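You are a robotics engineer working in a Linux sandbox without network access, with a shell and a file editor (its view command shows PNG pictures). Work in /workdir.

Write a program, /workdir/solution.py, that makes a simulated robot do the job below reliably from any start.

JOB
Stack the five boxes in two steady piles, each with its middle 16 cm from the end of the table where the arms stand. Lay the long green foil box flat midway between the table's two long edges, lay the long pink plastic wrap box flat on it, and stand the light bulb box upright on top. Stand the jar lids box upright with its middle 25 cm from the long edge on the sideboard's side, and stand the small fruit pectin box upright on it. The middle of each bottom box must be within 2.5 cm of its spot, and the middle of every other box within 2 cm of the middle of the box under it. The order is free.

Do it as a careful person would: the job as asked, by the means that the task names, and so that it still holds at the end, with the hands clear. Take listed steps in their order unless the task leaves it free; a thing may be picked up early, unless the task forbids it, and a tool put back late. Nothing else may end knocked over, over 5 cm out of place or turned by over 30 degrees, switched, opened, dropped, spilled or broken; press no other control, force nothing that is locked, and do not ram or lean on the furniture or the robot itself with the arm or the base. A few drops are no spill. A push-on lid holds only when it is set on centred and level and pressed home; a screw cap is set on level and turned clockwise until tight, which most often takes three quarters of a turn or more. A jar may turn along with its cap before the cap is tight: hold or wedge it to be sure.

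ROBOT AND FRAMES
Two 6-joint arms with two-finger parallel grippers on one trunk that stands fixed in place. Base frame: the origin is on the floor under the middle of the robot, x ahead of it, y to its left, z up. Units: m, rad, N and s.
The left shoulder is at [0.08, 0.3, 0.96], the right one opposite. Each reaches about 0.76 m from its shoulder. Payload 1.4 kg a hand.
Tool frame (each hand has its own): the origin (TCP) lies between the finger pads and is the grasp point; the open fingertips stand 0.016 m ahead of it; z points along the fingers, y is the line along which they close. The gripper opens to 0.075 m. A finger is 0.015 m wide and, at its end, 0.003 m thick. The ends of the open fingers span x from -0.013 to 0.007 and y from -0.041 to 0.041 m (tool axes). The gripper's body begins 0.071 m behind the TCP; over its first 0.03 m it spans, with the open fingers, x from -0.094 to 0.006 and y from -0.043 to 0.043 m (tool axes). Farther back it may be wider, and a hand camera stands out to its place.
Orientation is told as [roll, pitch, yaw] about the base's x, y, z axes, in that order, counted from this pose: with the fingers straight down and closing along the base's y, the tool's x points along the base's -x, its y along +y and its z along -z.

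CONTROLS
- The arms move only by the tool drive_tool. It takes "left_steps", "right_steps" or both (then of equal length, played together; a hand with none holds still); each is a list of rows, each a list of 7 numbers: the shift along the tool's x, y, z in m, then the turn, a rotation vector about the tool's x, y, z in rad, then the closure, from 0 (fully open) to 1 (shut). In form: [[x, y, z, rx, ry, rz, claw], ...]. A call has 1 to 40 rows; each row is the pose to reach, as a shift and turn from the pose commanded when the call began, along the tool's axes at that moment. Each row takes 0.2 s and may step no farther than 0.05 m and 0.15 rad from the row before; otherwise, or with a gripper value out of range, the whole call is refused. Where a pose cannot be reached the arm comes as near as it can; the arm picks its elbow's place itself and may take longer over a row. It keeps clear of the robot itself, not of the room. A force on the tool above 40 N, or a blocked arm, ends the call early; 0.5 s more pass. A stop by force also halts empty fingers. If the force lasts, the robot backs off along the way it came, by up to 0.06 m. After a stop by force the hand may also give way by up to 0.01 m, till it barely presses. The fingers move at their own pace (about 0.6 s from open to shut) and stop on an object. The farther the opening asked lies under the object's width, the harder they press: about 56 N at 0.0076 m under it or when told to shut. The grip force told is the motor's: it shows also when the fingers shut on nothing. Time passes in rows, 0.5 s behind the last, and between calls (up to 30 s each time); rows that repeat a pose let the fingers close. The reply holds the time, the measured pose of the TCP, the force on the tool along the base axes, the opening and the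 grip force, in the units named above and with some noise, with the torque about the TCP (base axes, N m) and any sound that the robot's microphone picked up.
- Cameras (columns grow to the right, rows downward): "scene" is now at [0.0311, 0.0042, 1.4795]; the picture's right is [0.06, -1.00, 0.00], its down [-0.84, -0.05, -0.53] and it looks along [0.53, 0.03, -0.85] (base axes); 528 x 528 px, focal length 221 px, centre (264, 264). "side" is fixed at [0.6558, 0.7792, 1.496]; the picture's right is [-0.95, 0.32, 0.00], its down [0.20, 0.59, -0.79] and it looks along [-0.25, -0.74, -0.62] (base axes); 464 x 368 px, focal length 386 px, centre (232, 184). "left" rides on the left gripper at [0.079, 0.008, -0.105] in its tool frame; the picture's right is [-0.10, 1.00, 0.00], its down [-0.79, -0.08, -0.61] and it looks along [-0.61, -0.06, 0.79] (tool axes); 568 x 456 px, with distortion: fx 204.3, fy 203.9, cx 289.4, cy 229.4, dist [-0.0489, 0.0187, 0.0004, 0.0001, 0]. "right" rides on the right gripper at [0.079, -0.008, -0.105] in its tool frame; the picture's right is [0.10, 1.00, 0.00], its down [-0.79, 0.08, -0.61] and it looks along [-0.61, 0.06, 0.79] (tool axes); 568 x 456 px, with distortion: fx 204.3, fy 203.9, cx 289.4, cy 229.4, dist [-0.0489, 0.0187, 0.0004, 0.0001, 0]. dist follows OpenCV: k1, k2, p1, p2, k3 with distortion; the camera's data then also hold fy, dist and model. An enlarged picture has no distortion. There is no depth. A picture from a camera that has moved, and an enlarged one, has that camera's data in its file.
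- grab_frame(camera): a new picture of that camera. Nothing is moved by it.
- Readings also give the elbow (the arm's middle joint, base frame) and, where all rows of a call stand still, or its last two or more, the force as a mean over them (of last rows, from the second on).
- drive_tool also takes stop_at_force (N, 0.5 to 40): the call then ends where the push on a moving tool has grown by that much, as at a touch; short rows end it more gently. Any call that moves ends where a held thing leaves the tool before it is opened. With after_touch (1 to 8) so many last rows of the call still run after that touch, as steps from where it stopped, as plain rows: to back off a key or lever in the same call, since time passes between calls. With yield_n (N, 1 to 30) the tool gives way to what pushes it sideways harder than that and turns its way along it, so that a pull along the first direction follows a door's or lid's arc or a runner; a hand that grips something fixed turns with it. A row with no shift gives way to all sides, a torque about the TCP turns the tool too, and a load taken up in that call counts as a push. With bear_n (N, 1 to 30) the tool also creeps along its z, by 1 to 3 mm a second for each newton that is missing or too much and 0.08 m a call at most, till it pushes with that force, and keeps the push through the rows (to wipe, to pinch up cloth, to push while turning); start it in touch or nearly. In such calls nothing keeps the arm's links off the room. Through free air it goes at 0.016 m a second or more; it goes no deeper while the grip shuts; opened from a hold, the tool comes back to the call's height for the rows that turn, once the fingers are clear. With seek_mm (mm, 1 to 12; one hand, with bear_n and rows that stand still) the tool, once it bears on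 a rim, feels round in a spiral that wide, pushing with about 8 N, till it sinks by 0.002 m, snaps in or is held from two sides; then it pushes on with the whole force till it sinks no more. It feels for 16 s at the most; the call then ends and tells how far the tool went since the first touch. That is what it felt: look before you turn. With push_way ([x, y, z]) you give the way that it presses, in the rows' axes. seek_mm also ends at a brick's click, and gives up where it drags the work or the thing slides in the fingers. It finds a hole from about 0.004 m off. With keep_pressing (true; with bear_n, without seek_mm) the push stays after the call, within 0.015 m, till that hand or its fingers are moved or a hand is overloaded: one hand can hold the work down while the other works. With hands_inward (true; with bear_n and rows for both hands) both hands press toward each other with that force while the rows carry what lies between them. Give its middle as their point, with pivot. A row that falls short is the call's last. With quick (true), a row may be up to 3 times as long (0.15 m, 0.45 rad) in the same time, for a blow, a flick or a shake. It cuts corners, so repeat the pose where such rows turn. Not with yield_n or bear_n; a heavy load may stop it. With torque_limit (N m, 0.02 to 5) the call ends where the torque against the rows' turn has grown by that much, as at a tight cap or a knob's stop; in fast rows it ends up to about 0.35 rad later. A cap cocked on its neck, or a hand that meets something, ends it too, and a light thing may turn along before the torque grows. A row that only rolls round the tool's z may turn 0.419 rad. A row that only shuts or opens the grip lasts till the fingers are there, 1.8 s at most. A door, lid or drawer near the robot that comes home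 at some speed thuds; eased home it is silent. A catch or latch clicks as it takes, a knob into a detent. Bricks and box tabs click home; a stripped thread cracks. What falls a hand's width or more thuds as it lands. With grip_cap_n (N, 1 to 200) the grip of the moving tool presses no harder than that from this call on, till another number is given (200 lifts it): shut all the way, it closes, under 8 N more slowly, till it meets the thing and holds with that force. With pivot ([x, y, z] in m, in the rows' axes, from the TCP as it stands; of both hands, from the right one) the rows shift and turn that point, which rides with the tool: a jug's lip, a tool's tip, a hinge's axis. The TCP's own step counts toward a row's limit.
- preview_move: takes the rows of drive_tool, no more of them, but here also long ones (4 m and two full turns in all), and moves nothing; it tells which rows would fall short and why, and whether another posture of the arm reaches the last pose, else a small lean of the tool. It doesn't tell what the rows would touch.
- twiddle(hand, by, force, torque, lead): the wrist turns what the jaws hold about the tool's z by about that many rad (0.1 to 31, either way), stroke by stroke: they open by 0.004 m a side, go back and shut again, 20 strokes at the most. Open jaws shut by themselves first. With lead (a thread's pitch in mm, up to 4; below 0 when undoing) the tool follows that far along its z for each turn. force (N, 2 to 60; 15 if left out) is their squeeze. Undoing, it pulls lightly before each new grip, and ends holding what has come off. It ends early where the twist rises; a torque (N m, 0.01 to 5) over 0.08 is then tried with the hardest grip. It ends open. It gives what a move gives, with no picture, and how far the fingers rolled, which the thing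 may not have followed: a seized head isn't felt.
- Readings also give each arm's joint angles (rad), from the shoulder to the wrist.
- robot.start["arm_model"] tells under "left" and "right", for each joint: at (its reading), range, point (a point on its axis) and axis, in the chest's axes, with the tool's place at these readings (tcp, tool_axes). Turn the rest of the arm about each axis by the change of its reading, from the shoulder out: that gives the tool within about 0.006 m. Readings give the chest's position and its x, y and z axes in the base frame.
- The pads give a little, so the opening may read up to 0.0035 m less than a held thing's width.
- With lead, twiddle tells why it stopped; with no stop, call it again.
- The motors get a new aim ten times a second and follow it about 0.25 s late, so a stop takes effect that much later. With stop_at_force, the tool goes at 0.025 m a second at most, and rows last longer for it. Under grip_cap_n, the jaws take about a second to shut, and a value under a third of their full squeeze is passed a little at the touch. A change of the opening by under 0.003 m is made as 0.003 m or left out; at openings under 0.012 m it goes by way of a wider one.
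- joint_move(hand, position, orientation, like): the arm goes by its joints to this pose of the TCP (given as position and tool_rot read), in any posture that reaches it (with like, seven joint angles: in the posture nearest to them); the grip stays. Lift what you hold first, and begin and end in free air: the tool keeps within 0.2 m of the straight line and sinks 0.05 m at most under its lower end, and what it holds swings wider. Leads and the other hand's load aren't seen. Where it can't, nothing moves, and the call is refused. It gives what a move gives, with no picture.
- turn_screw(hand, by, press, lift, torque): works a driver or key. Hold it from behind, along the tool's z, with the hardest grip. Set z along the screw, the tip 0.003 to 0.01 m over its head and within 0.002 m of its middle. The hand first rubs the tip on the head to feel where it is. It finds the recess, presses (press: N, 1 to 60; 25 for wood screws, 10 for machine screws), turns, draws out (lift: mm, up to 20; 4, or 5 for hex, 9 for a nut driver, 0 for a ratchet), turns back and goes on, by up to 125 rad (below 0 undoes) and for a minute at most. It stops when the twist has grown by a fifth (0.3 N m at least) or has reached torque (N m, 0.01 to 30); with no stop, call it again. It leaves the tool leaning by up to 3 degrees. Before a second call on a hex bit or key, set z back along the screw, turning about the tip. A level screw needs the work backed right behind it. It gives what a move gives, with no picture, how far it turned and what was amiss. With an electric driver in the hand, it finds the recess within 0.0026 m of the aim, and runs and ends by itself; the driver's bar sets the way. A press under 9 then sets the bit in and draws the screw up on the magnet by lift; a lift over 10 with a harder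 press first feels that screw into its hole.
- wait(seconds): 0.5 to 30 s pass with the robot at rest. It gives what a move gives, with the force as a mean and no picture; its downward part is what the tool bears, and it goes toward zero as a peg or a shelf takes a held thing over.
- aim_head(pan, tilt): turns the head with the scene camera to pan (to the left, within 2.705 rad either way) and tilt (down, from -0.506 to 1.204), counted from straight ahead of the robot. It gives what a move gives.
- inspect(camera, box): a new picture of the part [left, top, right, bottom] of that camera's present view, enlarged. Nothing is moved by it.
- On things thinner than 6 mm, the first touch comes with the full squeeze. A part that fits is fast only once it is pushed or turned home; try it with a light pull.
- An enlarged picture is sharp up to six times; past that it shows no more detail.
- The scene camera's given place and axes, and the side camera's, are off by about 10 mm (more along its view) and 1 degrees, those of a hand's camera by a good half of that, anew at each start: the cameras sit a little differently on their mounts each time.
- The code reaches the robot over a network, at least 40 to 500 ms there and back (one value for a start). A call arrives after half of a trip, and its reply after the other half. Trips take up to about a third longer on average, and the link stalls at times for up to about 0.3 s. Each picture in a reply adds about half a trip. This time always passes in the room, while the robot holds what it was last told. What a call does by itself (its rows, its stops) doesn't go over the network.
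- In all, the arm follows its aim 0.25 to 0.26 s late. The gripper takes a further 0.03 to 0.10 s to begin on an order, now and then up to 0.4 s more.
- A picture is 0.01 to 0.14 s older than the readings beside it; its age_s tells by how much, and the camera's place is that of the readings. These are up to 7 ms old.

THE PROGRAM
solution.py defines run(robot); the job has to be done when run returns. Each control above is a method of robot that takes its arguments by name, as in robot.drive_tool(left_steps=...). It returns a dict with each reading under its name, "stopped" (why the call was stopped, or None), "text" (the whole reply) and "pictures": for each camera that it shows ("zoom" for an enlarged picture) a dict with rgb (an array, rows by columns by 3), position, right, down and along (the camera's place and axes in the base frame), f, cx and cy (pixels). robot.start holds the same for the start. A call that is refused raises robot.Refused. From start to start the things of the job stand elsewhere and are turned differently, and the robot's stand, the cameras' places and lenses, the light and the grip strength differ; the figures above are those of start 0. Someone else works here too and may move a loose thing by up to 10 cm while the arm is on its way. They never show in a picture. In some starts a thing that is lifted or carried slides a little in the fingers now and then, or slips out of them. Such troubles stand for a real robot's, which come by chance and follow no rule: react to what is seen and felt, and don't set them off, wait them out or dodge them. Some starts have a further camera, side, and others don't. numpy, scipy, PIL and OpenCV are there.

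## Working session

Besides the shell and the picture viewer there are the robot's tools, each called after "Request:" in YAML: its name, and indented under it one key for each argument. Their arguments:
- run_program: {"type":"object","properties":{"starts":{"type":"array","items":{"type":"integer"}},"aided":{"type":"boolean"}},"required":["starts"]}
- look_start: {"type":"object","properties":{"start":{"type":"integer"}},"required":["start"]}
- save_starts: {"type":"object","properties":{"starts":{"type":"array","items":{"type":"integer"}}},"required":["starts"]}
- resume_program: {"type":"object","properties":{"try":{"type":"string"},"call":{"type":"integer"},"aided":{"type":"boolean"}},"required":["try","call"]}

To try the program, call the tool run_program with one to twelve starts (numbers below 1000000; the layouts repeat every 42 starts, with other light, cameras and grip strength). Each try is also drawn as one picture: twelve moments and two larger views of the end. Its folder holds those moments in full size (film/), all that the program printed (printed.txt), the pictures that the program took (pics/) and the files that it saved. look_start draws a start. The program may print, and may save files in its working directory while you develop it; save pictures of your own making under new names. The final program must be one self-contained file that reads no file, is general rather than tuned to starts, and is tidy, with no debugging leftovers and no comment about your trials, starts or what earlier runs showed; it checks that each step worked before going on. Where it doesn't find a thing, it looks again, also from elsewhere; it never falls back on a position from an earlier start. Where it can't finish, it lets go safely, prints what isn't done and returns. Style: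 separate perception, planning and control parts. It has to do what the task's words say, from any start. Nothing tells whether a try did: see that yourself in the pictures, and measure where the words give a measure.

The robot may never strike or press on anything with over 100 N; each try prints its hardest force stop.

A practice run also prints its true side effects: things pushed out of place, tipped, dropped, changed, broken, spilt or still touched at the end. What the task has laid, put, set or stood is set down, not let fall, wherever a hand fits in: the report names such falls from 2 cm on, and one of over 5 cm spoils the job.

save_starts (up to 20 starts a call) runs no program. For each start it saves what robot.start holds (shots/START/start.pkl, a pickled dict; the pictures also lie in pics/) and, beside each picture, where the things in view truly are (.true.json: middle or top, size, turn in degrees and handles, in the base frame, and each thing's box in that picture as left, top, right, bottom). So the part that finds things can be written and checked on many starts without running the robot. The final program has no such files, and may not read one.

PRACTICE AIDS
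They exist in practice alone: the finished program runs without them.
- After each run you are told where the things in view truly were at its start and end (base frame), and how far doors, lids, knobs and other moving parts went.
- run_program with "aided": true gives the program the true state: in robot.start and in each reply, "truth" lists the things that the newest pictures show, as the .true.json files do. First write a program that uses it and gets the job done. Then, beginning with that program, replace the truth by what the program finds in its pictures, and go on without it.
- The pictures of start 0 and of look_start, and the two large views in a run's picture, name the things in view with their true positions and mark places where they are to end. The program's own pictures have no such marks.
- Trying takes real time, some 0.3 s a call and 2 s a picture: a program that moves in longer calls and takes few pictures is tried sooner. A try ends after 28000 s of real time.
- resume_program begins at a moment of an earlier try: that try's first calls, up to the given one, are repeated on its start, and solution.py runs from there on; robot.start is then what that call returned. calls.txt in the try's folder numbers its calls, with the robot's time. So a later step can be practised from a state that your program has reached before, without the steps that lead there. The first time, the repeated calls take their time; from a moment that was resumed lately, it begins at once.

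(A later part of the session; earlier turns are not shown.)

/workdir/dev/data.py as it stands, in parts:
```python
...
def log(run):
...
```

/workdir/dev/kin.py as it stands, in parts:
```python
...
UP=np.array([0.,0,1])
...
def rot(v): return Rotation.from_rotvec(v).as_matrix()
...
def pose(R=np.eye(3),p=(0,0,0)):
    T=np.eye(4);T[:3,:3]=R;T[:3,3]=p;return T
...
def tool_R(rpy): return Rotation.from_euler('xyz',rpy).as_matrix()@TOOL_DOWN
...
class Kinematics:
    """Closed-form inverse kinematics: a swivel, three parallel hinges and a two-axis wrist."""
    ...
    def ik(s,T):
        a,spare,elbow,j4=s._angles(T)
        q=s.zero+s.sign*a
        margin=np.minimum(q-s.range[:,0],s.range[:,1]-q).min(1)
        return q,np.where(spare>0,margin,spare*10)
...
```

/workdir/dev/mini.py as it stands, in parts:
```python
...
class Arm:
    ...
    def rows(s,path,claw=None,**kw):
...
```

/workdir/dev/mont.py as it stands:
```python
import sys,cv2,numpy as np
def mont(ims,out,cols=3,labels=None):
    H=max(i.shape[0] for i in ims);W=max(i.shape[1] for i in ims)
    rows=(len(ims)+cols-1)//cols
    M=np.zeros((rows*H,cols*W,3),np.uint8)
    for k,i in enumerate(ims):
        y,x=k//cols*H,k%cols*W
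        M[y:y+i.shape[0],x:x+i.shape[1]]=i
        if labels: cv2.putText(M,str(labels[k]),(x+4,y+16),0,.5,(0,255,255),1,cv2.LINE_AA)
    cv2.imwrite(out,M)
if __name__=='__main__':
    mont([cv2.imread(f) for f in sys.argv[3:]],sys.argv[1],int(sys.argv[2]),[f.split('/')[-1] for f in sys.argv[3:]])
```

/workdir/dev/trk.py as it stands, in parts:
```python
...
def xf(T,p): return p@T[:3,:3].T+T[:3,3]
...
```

```bash
cd /workdir/dev; cat t1.py; echo ------; cat t2.py; echo ------; cat t3b.py; echo -----; cat t5.py; echo ----; cat reach.py
```

```text
from trk import *; from data import *; from mont import mont
import sys,time
np.set_printoptions(precision=1,suppress=True,linewidth=200)
def gmask(view):
    m=np.ones(view.rgb.shape[:2],np.float32); im=view.img
    dark=(im.max(2)<125)&((im.max(2)-im.min(2))<.22*im.max(2)+6)
    reg=np.zeros_like(m); cv2.fillPoly(reg,[np.array([[235,190],[360,190],[500,320],[430,455],[160,455],[100,320]])],1)
    return 1-cv2.dilate(cv2.morphologyEx((dark*reg).astype(np.uint8),cv2.MORPH_OPEN,np.ones((3,3))),np.ones((3,3))).astype(np.float32)
res=[]
for s in map(int,sys.argv[1:]):
    L=log(f'007_start{s}') if os.path.exists(f'../runs/007_start{s}') else log(glob.glob(f'../runs/008_start{s}')[0][8:]); T={n:truepose(n,t) for n,t in truth(s).items() if n!='table'}; ims=[]; zs=[]
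    for i,(n,kw,r) in enumerate(L):
        for t in r.get('truth',[]):
            if t['name'].startswith('box'): T[short[t['name']]]=truepose(short[t['name']],t)
        if 't' in r: last=r
        if n=='inspect' and kw['camera']=='scene':
            zs.append(View(load(r['pictures']['zoom'])))
            if len(zs)==4:
                C=zs[0].T; model=lambda x,k=4:[{m:inv(nudge(C,x))@U for m,U in T.items()}]*k
                cov=np.diag([.012]*3+[.02]*3)**2; x,sc=search(zs[:1],model,np.zeros(6),cov,(6,4,3,2,2)); dbg={}
                x,cv,rep=refine(zs,model,x,0*x,cov,dbg=dbg); print(s,'scene',x[:3]@C[:3,:3]*1000,np.degrees(x[3:]),{k:v.tolist() for k,v in rep.items()})
                ims+=[draw(v,dbg[v]) for v in zs[1:]]
                res.append((s,'scene',[z for z in range(1)],nudge(C,x),dict(T),[rr['pictures']['zoom'] for nn,kk,rr in L if nn=='inspect' and kk['camera']=='scene'],None))
        if n=='grab_frame' and kw['camera']!='scene':
            h=kw['camera']; v=View(load(r['pictures'][h])); v.valid=gmask(v); tcp=np.array(last[h+'_position'])
            model=lambda x:[{m:inv(nudge(v.T,x,tcp))@U for m,U in T.items()}]
            cov=np.diag([.018]*3+[.06]*3)**2; best=None; t0=time.time()
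            for k in range(3):
                x,sc=search([v],model,np.zeros(6),cov); dbg={}
                x,cv,rep=refine([v],model,x,0*x,cov,dbg=dbg); q=sum(a[1] for a in rep.values())
                if best is None or q>best[0]: best=q,x,cv,rep,dbg
            q,x,cv,rep,dbg=best; Rt=tool_R(last[h+'_tool_rot'])
            print(s,i,h[0],(tcp*1000).round(),'d',x[:3]*1000,'w',np.degrees(x[3:]),'w_tool',np.degrees(x[3:]@Rt),'sd',np.sqrt(np.diag(cv))[:3]*1000,q,sum(a[0] for a in rep.values()),f'{time.time()-t0:.1f}')
            ims.append(draw(v,dbg[v])); res.append((s,h,last,nudge(v.T,x,tcp),dict(T),[r['pictures'][h]],(x,cv,rep)))
    mont(ims,f'../v/t{s}.png',4)
    pickle.dump([r for r in res if r[0]==s],open(f'../v/fit{s}.pkl','wb'))
------
from trk import *; from data import *; from mont import mont
import sys,time
np.set_printoptions(precision=1,suppress=True,linewidth=200)
cv2.setNumThreads(1)
def gmask(view):
    m=np.ones(view.rgb.shape[:2],np.float32)
    cv2.fillPoly(m,[np.array([[222,200],[245,200],[255,310],[350,300],[340,195],[365,195],[490,320],[430,455],[160,455],[120,320]])],0)
    m[view.rgb.sum(2)==0]=0
    return cv2.erode(m,np.ones((5,5)))
for s in map(int,sys.argv[1:]):
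    res=[]; L=log(f'008_start{s}'); T={n:truepose(n,t) for n,t in truth(s).items() if n!='table'}; ims=[]; zs=[]; prev={'left':[],'right':[]}
    for i,(n,kw,r) in enumerate(L):
        if 't' in r: last=r
        if n=='inspect' and kw['camera']=='scene':
            zs.append(View(load(r['pictures']['zoom'])))
            if len(zs)==4:
                C=zs[0].T; model=lambda x,k=4:[{m:inv(nudge(C,x))@U for m,U in T.items()}]*k
                cov=np.diag([.012]*3+[.02]*3)**2; x,sc=search(zs[:1],model,np.zeros(6),cov,(6,4,3,2,2)); dbg={}
                x,cv,rep=refine(zs,model,x,0*x,cov,dbg=dbg); print(s,'scene',x[:3]@C[:3,:3]*1000,np.degrees(x[3:]))
                res.append((s,'scene',None,nudge(C,x),dict(T),[rr['pictures']['zoom'] for nn,kk,rr in L if nn=='inspect' and kk['camera']=='scene'],(x,cv,rep)))
        if n=='grab_frame' and kw['camera']!='scene':
            h=kw['camera']; v=View(load(r['pictures'][h])); v.valid=gmask(v); tcp=np.array(last[h+'_position'])
            model=lambda x:[{m:inv(nudge(v.T,x,tcp))@U for m,U in T.items()}]
            cov=np.diag([.018]*3+[.08]*3)**2; best=None; t0=time.time()
            for k in range(3):
                x,sc=search([v],model,np.zeros(6),cov,count=600); dbg={}
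                x,cv,rep=refine([v],model,x,0*x,cov,dbg=dbg); q=sum(a[1] for a in rep.values())
                if best is None or q>best[0]: best=q,x,cv,rep,dbg
            q,x,cv,rep,dbg=best; Rt=tool_R(last[h+'_tool_rot'])
            if s in(13,): print(s,i,h[0],np.array(last[h+'_joint angles'])[[0,1,3,4,5,6]],'d',x[:3]*1000,'w',np.degrees(x[3:]),'w_tool',np.degrees(x[3:]@Rt),q,sum(a[0] for a in rep.values()))
            ims.append(draw(v,dbg[v])); res.append((s,h,last,nudge(v.T,x,tcp),dict(T),[r['pictures'][h]],(x,cv,rep)))
    mont(ims,f'../v/u{s}.png',4)
    pickle.dump(res,open(f'../v/fitb{s}.pkl','wb'))
------
from trk import *; from data import *
from scipy.optimize import least_squares
np.set_printoptions(precision=1,suppress=True,linewidth=220)
def frames(k,q):
    T=np.eye(4);P=[];A=[]
    for p,a,d in zip(k.P,k.A,q-k.at):
        P.append(T[:3,:3]@p+T[:3,3]);A.append(T[:3,:3]@a); R=rot(a*d); T=T@pose(R,p-R@p)
    return np.array(P),np.array(A),T@k.T0
def torque(k,q):
    P,A,T=frames(k,q); com=[(P[1]+P[2])/2,(P[2]+P[3])/2,P[3]*.3+.7*xf(T,k.wrist_in_tool),xf(T,np.array([-.044,0,-.1]))]; m=[1.3,1.,.8,.7]; first=[1,2,3,5]
    return np.array([sum(mm*9.8*np.cross(c-P[j],-UP)@A[j] for c,mm,f in zip(com,m,first) if f>=j) for j in range(6)])
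allx={}
for s in (13,3,20,21,23,26,29,33,34,38):
    res=pickle.load(open(f'../v/fitb{s}.pkl','rb')); d=start(s)
    for h in('left','right'):
        k=Kinematics(d['arm_model'][h],pose(np.array(d['chest axes']).T,d['chest position']))
        obs=[]
        for r in res:
            if r[1]!=h: continue
            q=np.array(r[2][h+'_joint angles'])[k.real]; p=r[5][0]; u,_,vt=np.linalg.svd(np.array([p['right'],p['down'],p['along']]).T)
            Tr=pose(tool_R(r[2][h+'_tool_rot']),r[2][h+'_position']); M=inv(Tr)@pose(u@vt,p['position'])
            x,cv,rep=r[6]; good=sum(a[1] for a in rep.values())/max(1,sum(a[0] for a in rep.values()))
            if good<.5: continue
            obs.append((q,M,r[3]@inv(M),np.linalg.cholesky(np.linalg.inv(cv*4+np.diag([.001]*3+[.002]*3)**2)).T,torque(k,q)))
        for name,mask in (('off+mount+bt',[1]*12+[0]*6+[1]*3+[0]*3),('off+mount+sag+bt',[1]*21+[0]*3),('all',[1]*24)):
            sd=np.array([.05]*6+[.006]*3+[.02]*3+[0,.003,.004,.02,.02,.02]+[.02]*3+[.02]*3)*mask
            def errs(z):
                x=z*sd; out=[]
                for q,M,T,W,tau in obs:
                    Tp=nudge(np.eye(4),x[18:24],k.base)@k.fk(q+x[:6]+x[12:18]*tau)@nudge(np.eye(4),x[6:12],M[:3,3])
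                    out.append(np.r_[T[:3,3]-Tp[:3,3],rotvec(T[:3,:3]@Tp[:3,:3].T)])
                return np.array(out)
            f=lambda z:np.r_[np.concatenate([o[3]@e for o,e in zip(obs,errs(z))]),z]
            z=least_squares(f,np.zeros(24),loss='soft_l1',f_scale=2).x; x=z*sd; e=errs(z); med=np.median(np.abs(e),0)*1.48
            allx.setdefault(name,[]).append(np.r_[med[:3]*1000,np.degrees(med[3:])])
            if name=='off+mount+sag+bt': print(s,h[0],len(obs),'off',np.degrees(x[:6]),'mount',x[6:9]*1000,np.degrees(x[9:12]),'sag',x[13:18]*1000,'base',x[18:21]*1000,'res',med[:3]*1000,np.degrees(med[3:]))
np.set_printoptions(precision=2)
for n,v in allx.items(): print(n,np.mean(v,0))
-----
from trk import *; from data import *
import sys
rng=np.random.default_rng(0); rows=[]
def render(v,C,T):
    H,W=v.rgb.shape[:2]; u,w=np.meshgrid(np.arange(0,W,3),np.arange(0,H,3)); u,w=u.ravel(),w.ravel()
    def lab(du,dw):
        d=np.stack([(u+du-v.c[0])/v.f,(w+dw-v.c[1])/v.f,np.ones(len(u))],1)@C[:3,:3].T; o=C[:3,3]
        t=(.76-o[2])/d[:,2]; X=o+d*t[:,None]; L=np.where(t>0,0,-1); depth=np.full(len(u),9.)
        tx,ty=TAB; on=(t>0)&(X[:,0]>tx+.01)&(X[:,0]<tx+.7)&(np.abs(X[:,1]-ty)<.47)
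        mat=on&(X[:,0]>tx+.35)&(X[:,0]<tx+.58)&(np.abs(np.abs(X[:,1]-ty)-.3)<.12); wood=on&((X[:,0]<tx+.24)|(np.abs(X[:,1]-ty)<.12))&(np.hypot(X[:,0]-tx-.16,X[:,1]-ty+.23)>.06)
        L=np.where(mat,1,np.where(wood,2,np.where(on,3,0)))
        for n,U in T.items():
            h=OUT[n].half; oo=xf(inv(U),o); dd=d@U[:3,:3]; a,b=(-h-oo)/dd,(h-oo)/dd; lo=np.minimum(a,b); near,far=lo.max(1),np.maximum(a,b).min(1); hit=(near<far)&(near>0)&(near<depth); ax=lo.argmax(1); p=oo+dd*near[:,None]
            if n in('foil','wrap'): l=(10 if n=='foil' else 20)+np.where(ax==2,np.where((np.abs(p[:,1])>.016)|(np.abs(p[:,0])>.14),0,2),1)
            else: l=np.where(ax==2,30,np.where(p[:,2]>h[2]*.6,32+['bulbs','lids','pectin'].index(n),31))
            L=np.where(hit,l,L); depth=np.where(hit,near,depth)
        return L
    L=lab(0,0)
    for du,dw in((2,2),(-2,2),(2,-2),(-2,-2)): L=np.where(lab(du,dw)==L,L,-1)
    return L,u,w
for s in (13,3,20,21,23,26,29,33,34,38):
    TAB={13:(.3,.05),3:(.35,.1),20:(.35,.1),21:(.4,.1),23:(.3,.1),26:(.4,.05),29:(.4,.05),33:(.3,.05),34:(.4,.1),38:(.35,.15)}[s]
    for k,r in enumerate(pickle.load(open(f'../v/fitb{s}.pkl','rb'))):
        rep=r[6][2]
        if sum(a[1] for a in rep.values())<.55*sum(a[0] for a in rep.values()): continue
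        for p in r[5]:
            v=View(load(p)); L,u,w=render(v,r[3],r[4]); img=cv2.GaussianBlur(v.rgb.astype(np.float32),(0,0),.7)
            if r[1]!='scene':
                m=np.ones(v.rgb.shape[:2],np.uint8); cv2.fillPoly(m,[np.array([[215,180],[375,180],[520,320],[450,455],[140,455],[90,320]])],0); m[v.rgb.sum(2)==0]=0; m=cv2.erode(m,np.ones((5,5)))
                L=np.where(m[w,u]>0,L,-1); L[(w>360)&(w<440)&(np.abs(u-290)<40)]=40
            for c in np.unique(L):
                if c<0: continue
                i=np.flatnonzero(L==c); i=rng.choice(i,min(len(i),60),replace=False)
                rows+=[(s,['scene','left','right'].index(r[1]),k,c,*img[w[j],u[j]]) for j in i]
np.save('../v/pix.npy',np.array(rows))
----
from kin import *; from data import *
d=start(0)
K={h:Kinematics(d['arm_model'][h],pose(np.array(d['chest axes']).T,d['chest position'])) for h in('left','right')}
tilts=np.arange(-90,91,5)
def grasps(c,n):
    out=[]
    for sg in (1,-1):
        y=sg*n
        for t in tilts:
            z=rot(n*np.radians(t))@-UP
            out.append(pose(np.stack([np.cross(y,z),y,z],1),c))
    return np.array(out)
def rng(h,c,n):
    q,m=K[h].ik(grasps(np.array(c),np.array(n,float)))
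    m=m.reshape(2,-1); s=''
    for k in range(2):
        ok=tilts[m[k]>0.03]
        s+=('+-'[k]+f'[{ok.min()},{ok.max()}]') if len(ok) else ''
    return s or 'NONE'
if __name__=='__main__':
  for s in range(42):
    T=truth(s); l=f'{s:2d}'
    for n,hs,ax,dz in(('foil','lr',(0,1,0),0),('wrap','l',(0,1,0),0),('bulbs','l',(1,0,0),.035),('lids','r',(1,0,0),.025),('pectin','r',(0,1,0),.025)):
        c=np.array(T[n]['centre'])+[0,0,dz]
        l+=f' |{n} '+' '.join(h+rng({'l':'left','r':'right'}[h],c,ax) for h in hs)
    print(l)
  for x in(.46,.51,.56):
    for y in(.05,.1,.15):
        print(x,y,'foil',rng('left',(x,y,.785),(0,1,0)),rng('right',(x,y,.785),(0,1,0)),'wrap',rng('left',(x,y,.835),(0,1,0)),'bulb',rng('left',(x,y,.95),(0,1,0)),rng('left',(x,y,.95),(1,0,0)),'lids',rng('right',(x,y-.23,.83),(0,1,0)),rng('right',(x,y-.23,.83),(1,0,0)),'pec',rng('right',(x,y-.23,.925),(0,1,0)),rng('right',(x,y-.23,.925),(1,0,0)))
```

View /workdir/runs/008_start21/film.png

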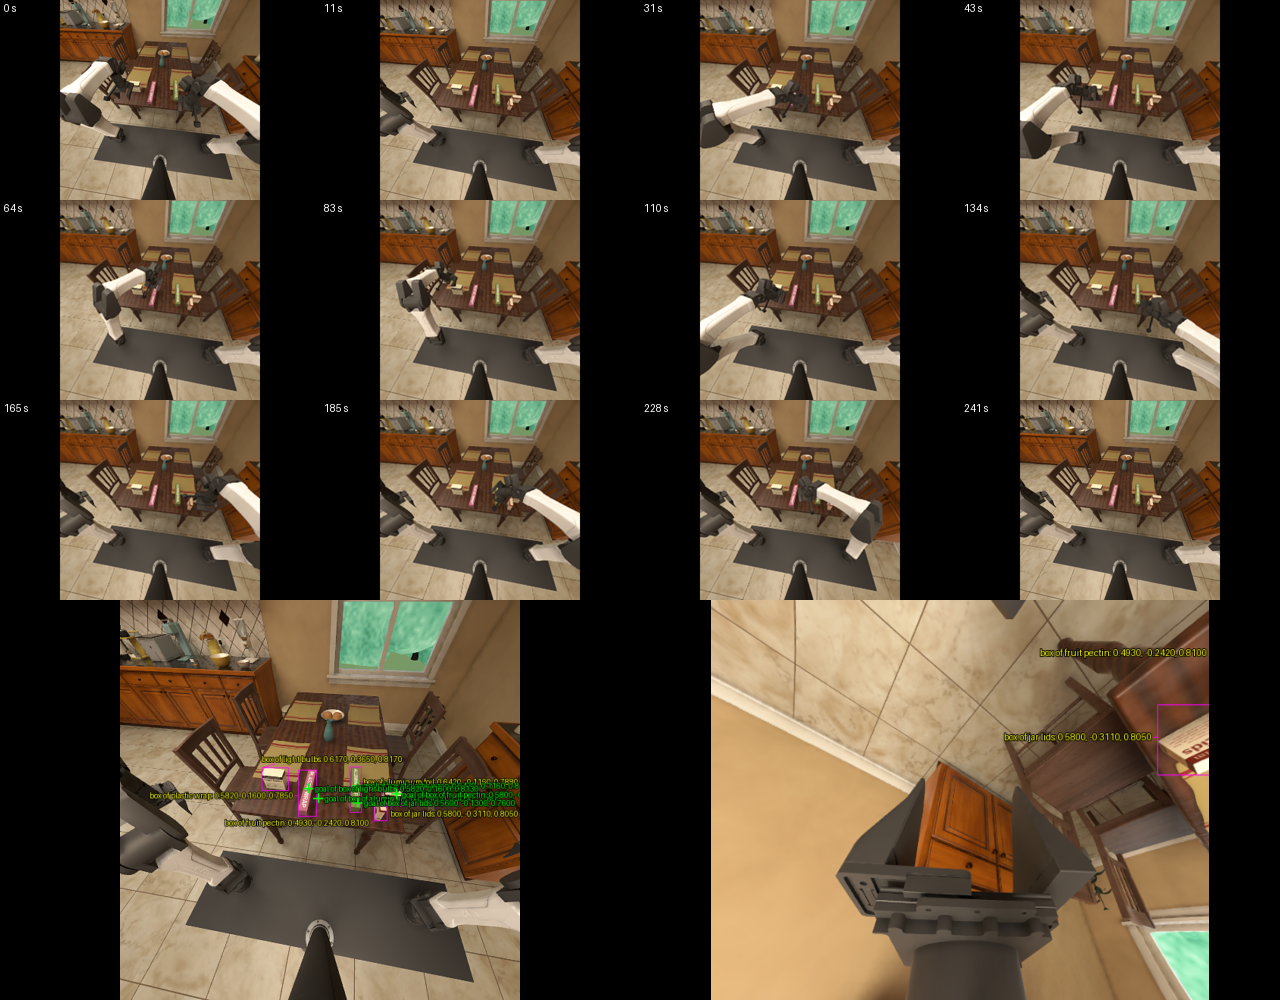

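```bash
cd /workdir; ls runs/008_start21/pics | head -12; python3 dev/mont.py v/m.png 3 $(ls runs/008_start21/pics/*zoom*.png | head -6)
```

```text
000_left.json
000_left.png
000_right.json
000_right.png
000_scene.json
000_scene.png
000_side.json
000_side.png
007_scene.json
007_scene.png
008_zoom.json
008_zoom.png
```

View /workdir/v/m.png

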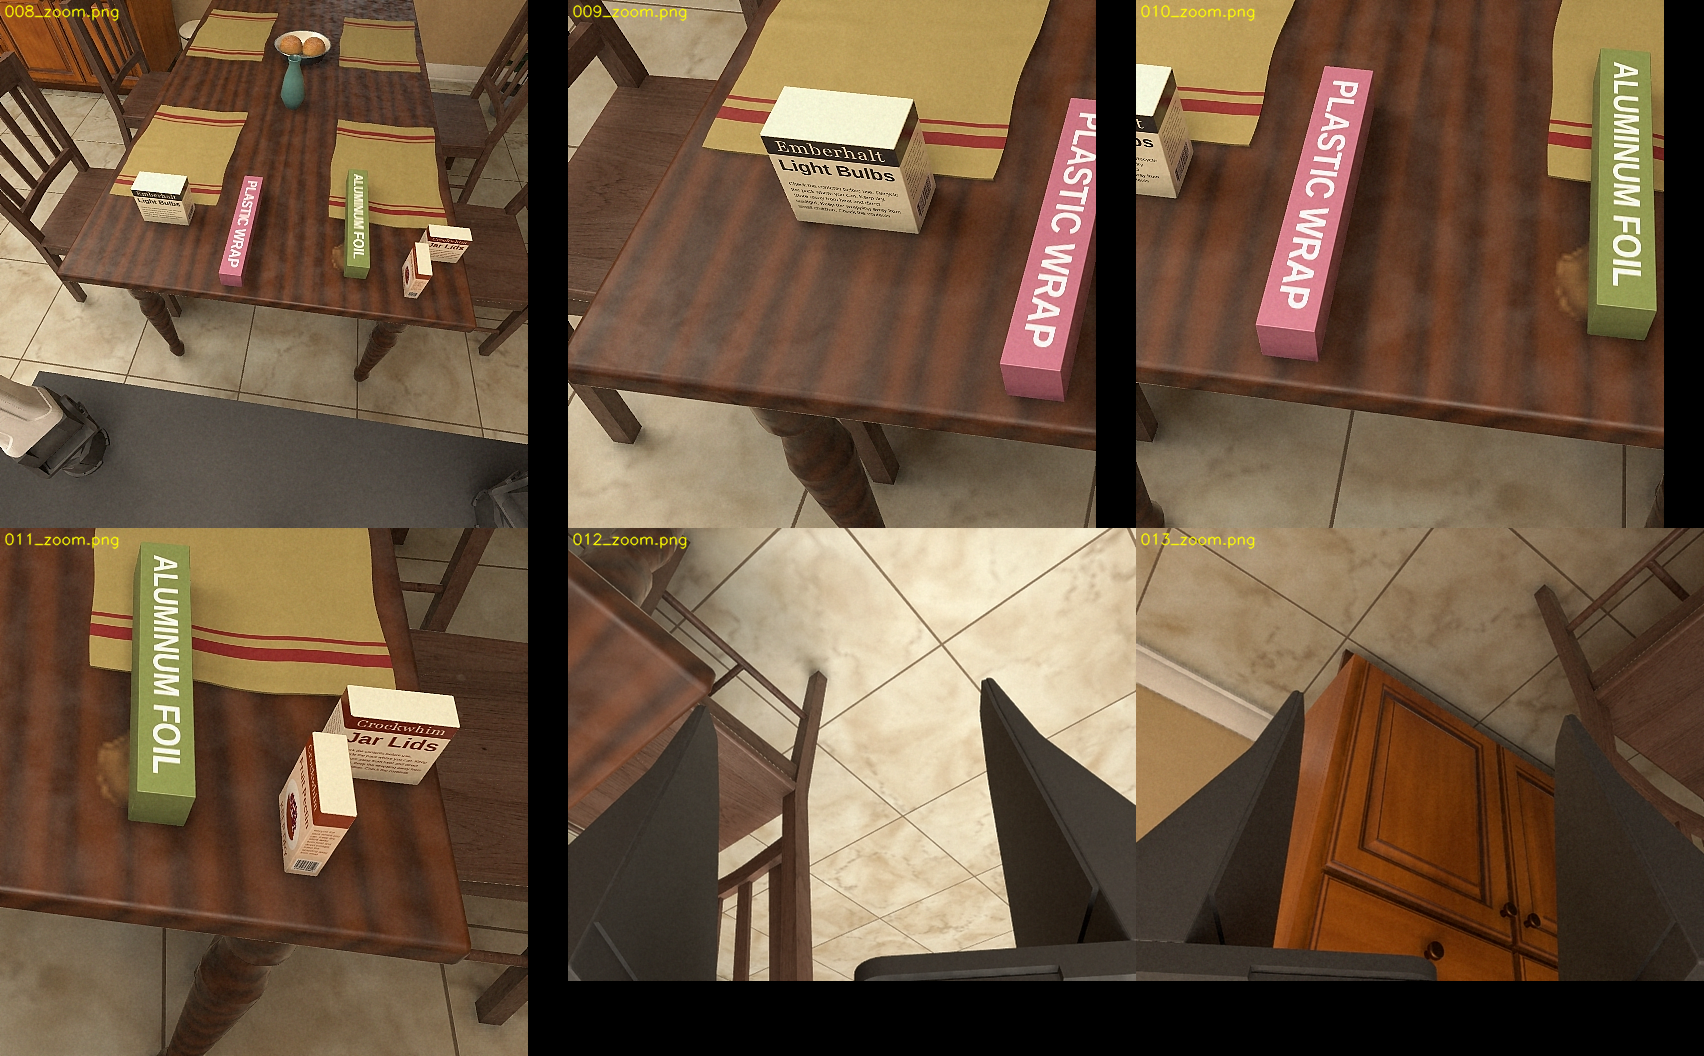

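```bash
cd /workdir/dev; cat > f1.py <<'E'
from trk import *; from data import *
np.set_printoptions(precision=2,suppress=True,linewidth=220)
def frames(k,q):
    T=np.eye(4);P=[];A=[]
    for p,a,d in zip(k.P,k.A,q-k.at):
        P.append(T[:3,:3]@p+T[:3,3]);A.append(T[:3,:3]@a); R=rot(a*d); T=T@pose(R,p-R@p)
    return np.array(P),np.array(A),T@k.T0
def torque(k,q):
    P,A,T=frames(k,q); com=[(P[1]+P[2])/2,(P[2]+P[3])/2,P[3]*.3+.7*xf(T,k.wrist_in_tool),xf(T,np.array([-.044,0,-.1]))]; m=[1.3,1.,.8,.7]; first=[1,2,3,5]
    return np.array([sum(mm*9.8*np.cross(c-P[j],-UP)@A[j] for c,mm,f in zip(com,m,first) if f>=j) for j in range(6)])
for s in (13,3,20,21,23,26):
    L=log(f'008_start{s}'); d=L[0][2]
    for h in('left','right'):
        k=Kinematics(d['arm_model'][h],pose(np.array(d['chest axes']).T,d['chest position']))
        cmd=pose(tool_R(d[h+'_tool_rot']),d[h+'_position']); rows=[]
        for n,kw,r in L:
            if n=='drive_tool' and h+'_steps' in kw:
                P=[cmd]+[cmd@pose(rot(x[3:6]),x[:3]) for x in kw[h+'_steps']]; cmd=P[-1]
                Q=k.ik(np.array(P))[0]; M=pose(tool_R(r[h+'_tool_rot']),r[h+'_position']); qm=k.ik(M[None])[0][0]
                rows.append((Q[-1]-Q[0],qm-Q[-1],torque(k,qm),(M[:3,3]-cmd[:3,3])))
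        dq,e,tau,dp=map(np.array,zip(*rows)); out=[]
        for j in range(6):
            ok=np.abs(dq[:,j])>.05; A=np.stack([np.sign(dq[ok,j]),tau[ok,j],np.ones(ok.sum())],1); c=np.linalg.lstsq(A,e[ok,j],rcond=None)[0]
            out.append(f'{c*1000} r{np.std(e[ok,j]-A@c)*1000:.1f}')
        print(s,h[0],' | '.join(out))
print(k.range,k.base,k.offset)
E
python3 f1.py
```

```text
13 l [-2.84  0.    0.33] r1.8 | [-8.23  0.63 -2.84] r3.5 | [-7.19 -3.65 22.21] r4.1 | [-5.88 -1.42  0.84] r3.4 | [-7.94 -3.35  2.67] r2.5 | [  -5.26 9057.32    1.4 ] r2.7
13 r [-3.61  0.   -1.21] r3.6 | [-9.57  0.33 -4.82] r3.8 | [-9.    1.98 -7.37] r2.9 | [-5.61  4.3  -2.22] r3.6 | [-4.69 24.31 -2.76] r3.2 | [    -3.94 -15217.98     -3.29] r3.3
3 l [-3.91  0.    1.32] r1.5 | [-9.21 -0.28  1.17] r4.6 | [ -8.77   2.48 -11.99] r5.6 | [-2.55  7.07 -3.05] r5.2 | [-6.54  3.87  0.9 ] r1.6 | [ -5.17 851.2    0.26] r2.0
3 r [-4.24  0.    1.12] r1.6 | [-11.46   0.46  -4.97] r3.1 | [-11.42   9.57 -51.15] r4.2 | [-7.81  1.43 -0.25] r4.4 | [-4.89 14.8   0.44] r3.0 | [ -5.03 859.04   0.68] r2.9
20 l [-5.28  0.    0.81] r2.0 | [-10.48   0.09   0.8 ] r3.2 | [-7.71 -2.44 11.36] r3.8 | [-5.17  3.72  0.32] r2.9 | [-4.96 20.9   0.59] r3.0 | [   -6.35 -8845.58     2.02] r3.1
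20 r [-5.36  0.   -0.55] r1.8 | [-8.6  -0.02 -0.18] r3.0 | [-9.   -0.11  1.67] r4.0 | [-9.12 -2.68  5.58] r4.6 | [-6.06  8.42  0.21] r1.9 | [    -3.83 -26849.47     -0.47] r1.8
21 l [-3.88  0.    1.02] r2.7 | [-8.04  0.17 -0.43] r2.6 | [-6.31  0.65 -4.26] r4.5 | [-6.04  3.62 -0.2 ] r5.5 | [-7.41 11.64 -0.25] r3.3 | [    -4.63 -30862.58      1.14] r3.0
21 r [-3.99  0.   -0.53] r2.4 | [-8.43  0.25 -2.77] r3.6 | [-8.99  1.71 -7.43] r2.8 | [-6.87  3.44 -2.27] r3.6 | [-8.63  0.47  0.85] r2.6 | [   -4.68 -9625.6      1.35] r3.3
23 l [-5.59  0.    0.03] r3.1 | [-6.05 -0.37  1.62] r4.1 | [-7.31 -0.65  4.07] r5.0 | [-5.61  1.7   0.38] r5.1 | [-5.57  7.45 -0.92] r3.5 | [   -6.75 12439.21     2.25] r2.8
23 r [-3.96  0.    1.59] r2.8 | [-7.06 -0.49  3.38] r4.6 | [ -5.04   4.4  -20.77] r5.2 | [-5.24  2.65 -1.91] r4.0 | [-7.05  0.46  2.81] r2.2 | [   -4.86 -9840.44     2.63] r3.5
26 l [-4.4  0.  -0.2] r1.6 | [-7.18 -0.16  1.33] r2.4 | [-7.69  1.4  -8.21] r4.4 | [-8.5  -4.02  6.05] r4.3 | [-5.84  9.62  0.3 ] r2.2 | [  -6.98 2589.55    0.01] r3.1
26 r [-3.14  0.   -0.68] r2.7 | [-6.61 -0.4   1.76] r3.2 | [-7.31 -0.95  5.42] r3.8 | [-5.97  2.47 -1.16] r3.5 | [-7.07 10.19 -0.01] r1.8 | [  -6.75 5357.5     0.13] r2.1
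[[-2.58  3.02]
 [-1.54  2.06]
 [ 0.03  3.05]
 [-1.54  1.54]
 [ 0.03  3.11]
 [-2.06  2.06]] [ 0.06 -0.3   0.96] 0.01994841321940428
```

```bash
cd /workdir; python3 - <<'E'
import sys; sys.path.insert(0,'dev')
from data import *; from mont import mont
ims=[]
for r in ('007_start1','007_start3','007_start5','008_start23','008_start33','008_start38'):
    for n,kw,rep in log(r):
        if n=='inspect' and kw['camera']=='left': ims.append(cv2.imread(rep['pictures']['zoom']['file']))
mont(ims,'v/m.png',3)
E
```

```text
(no output)
```

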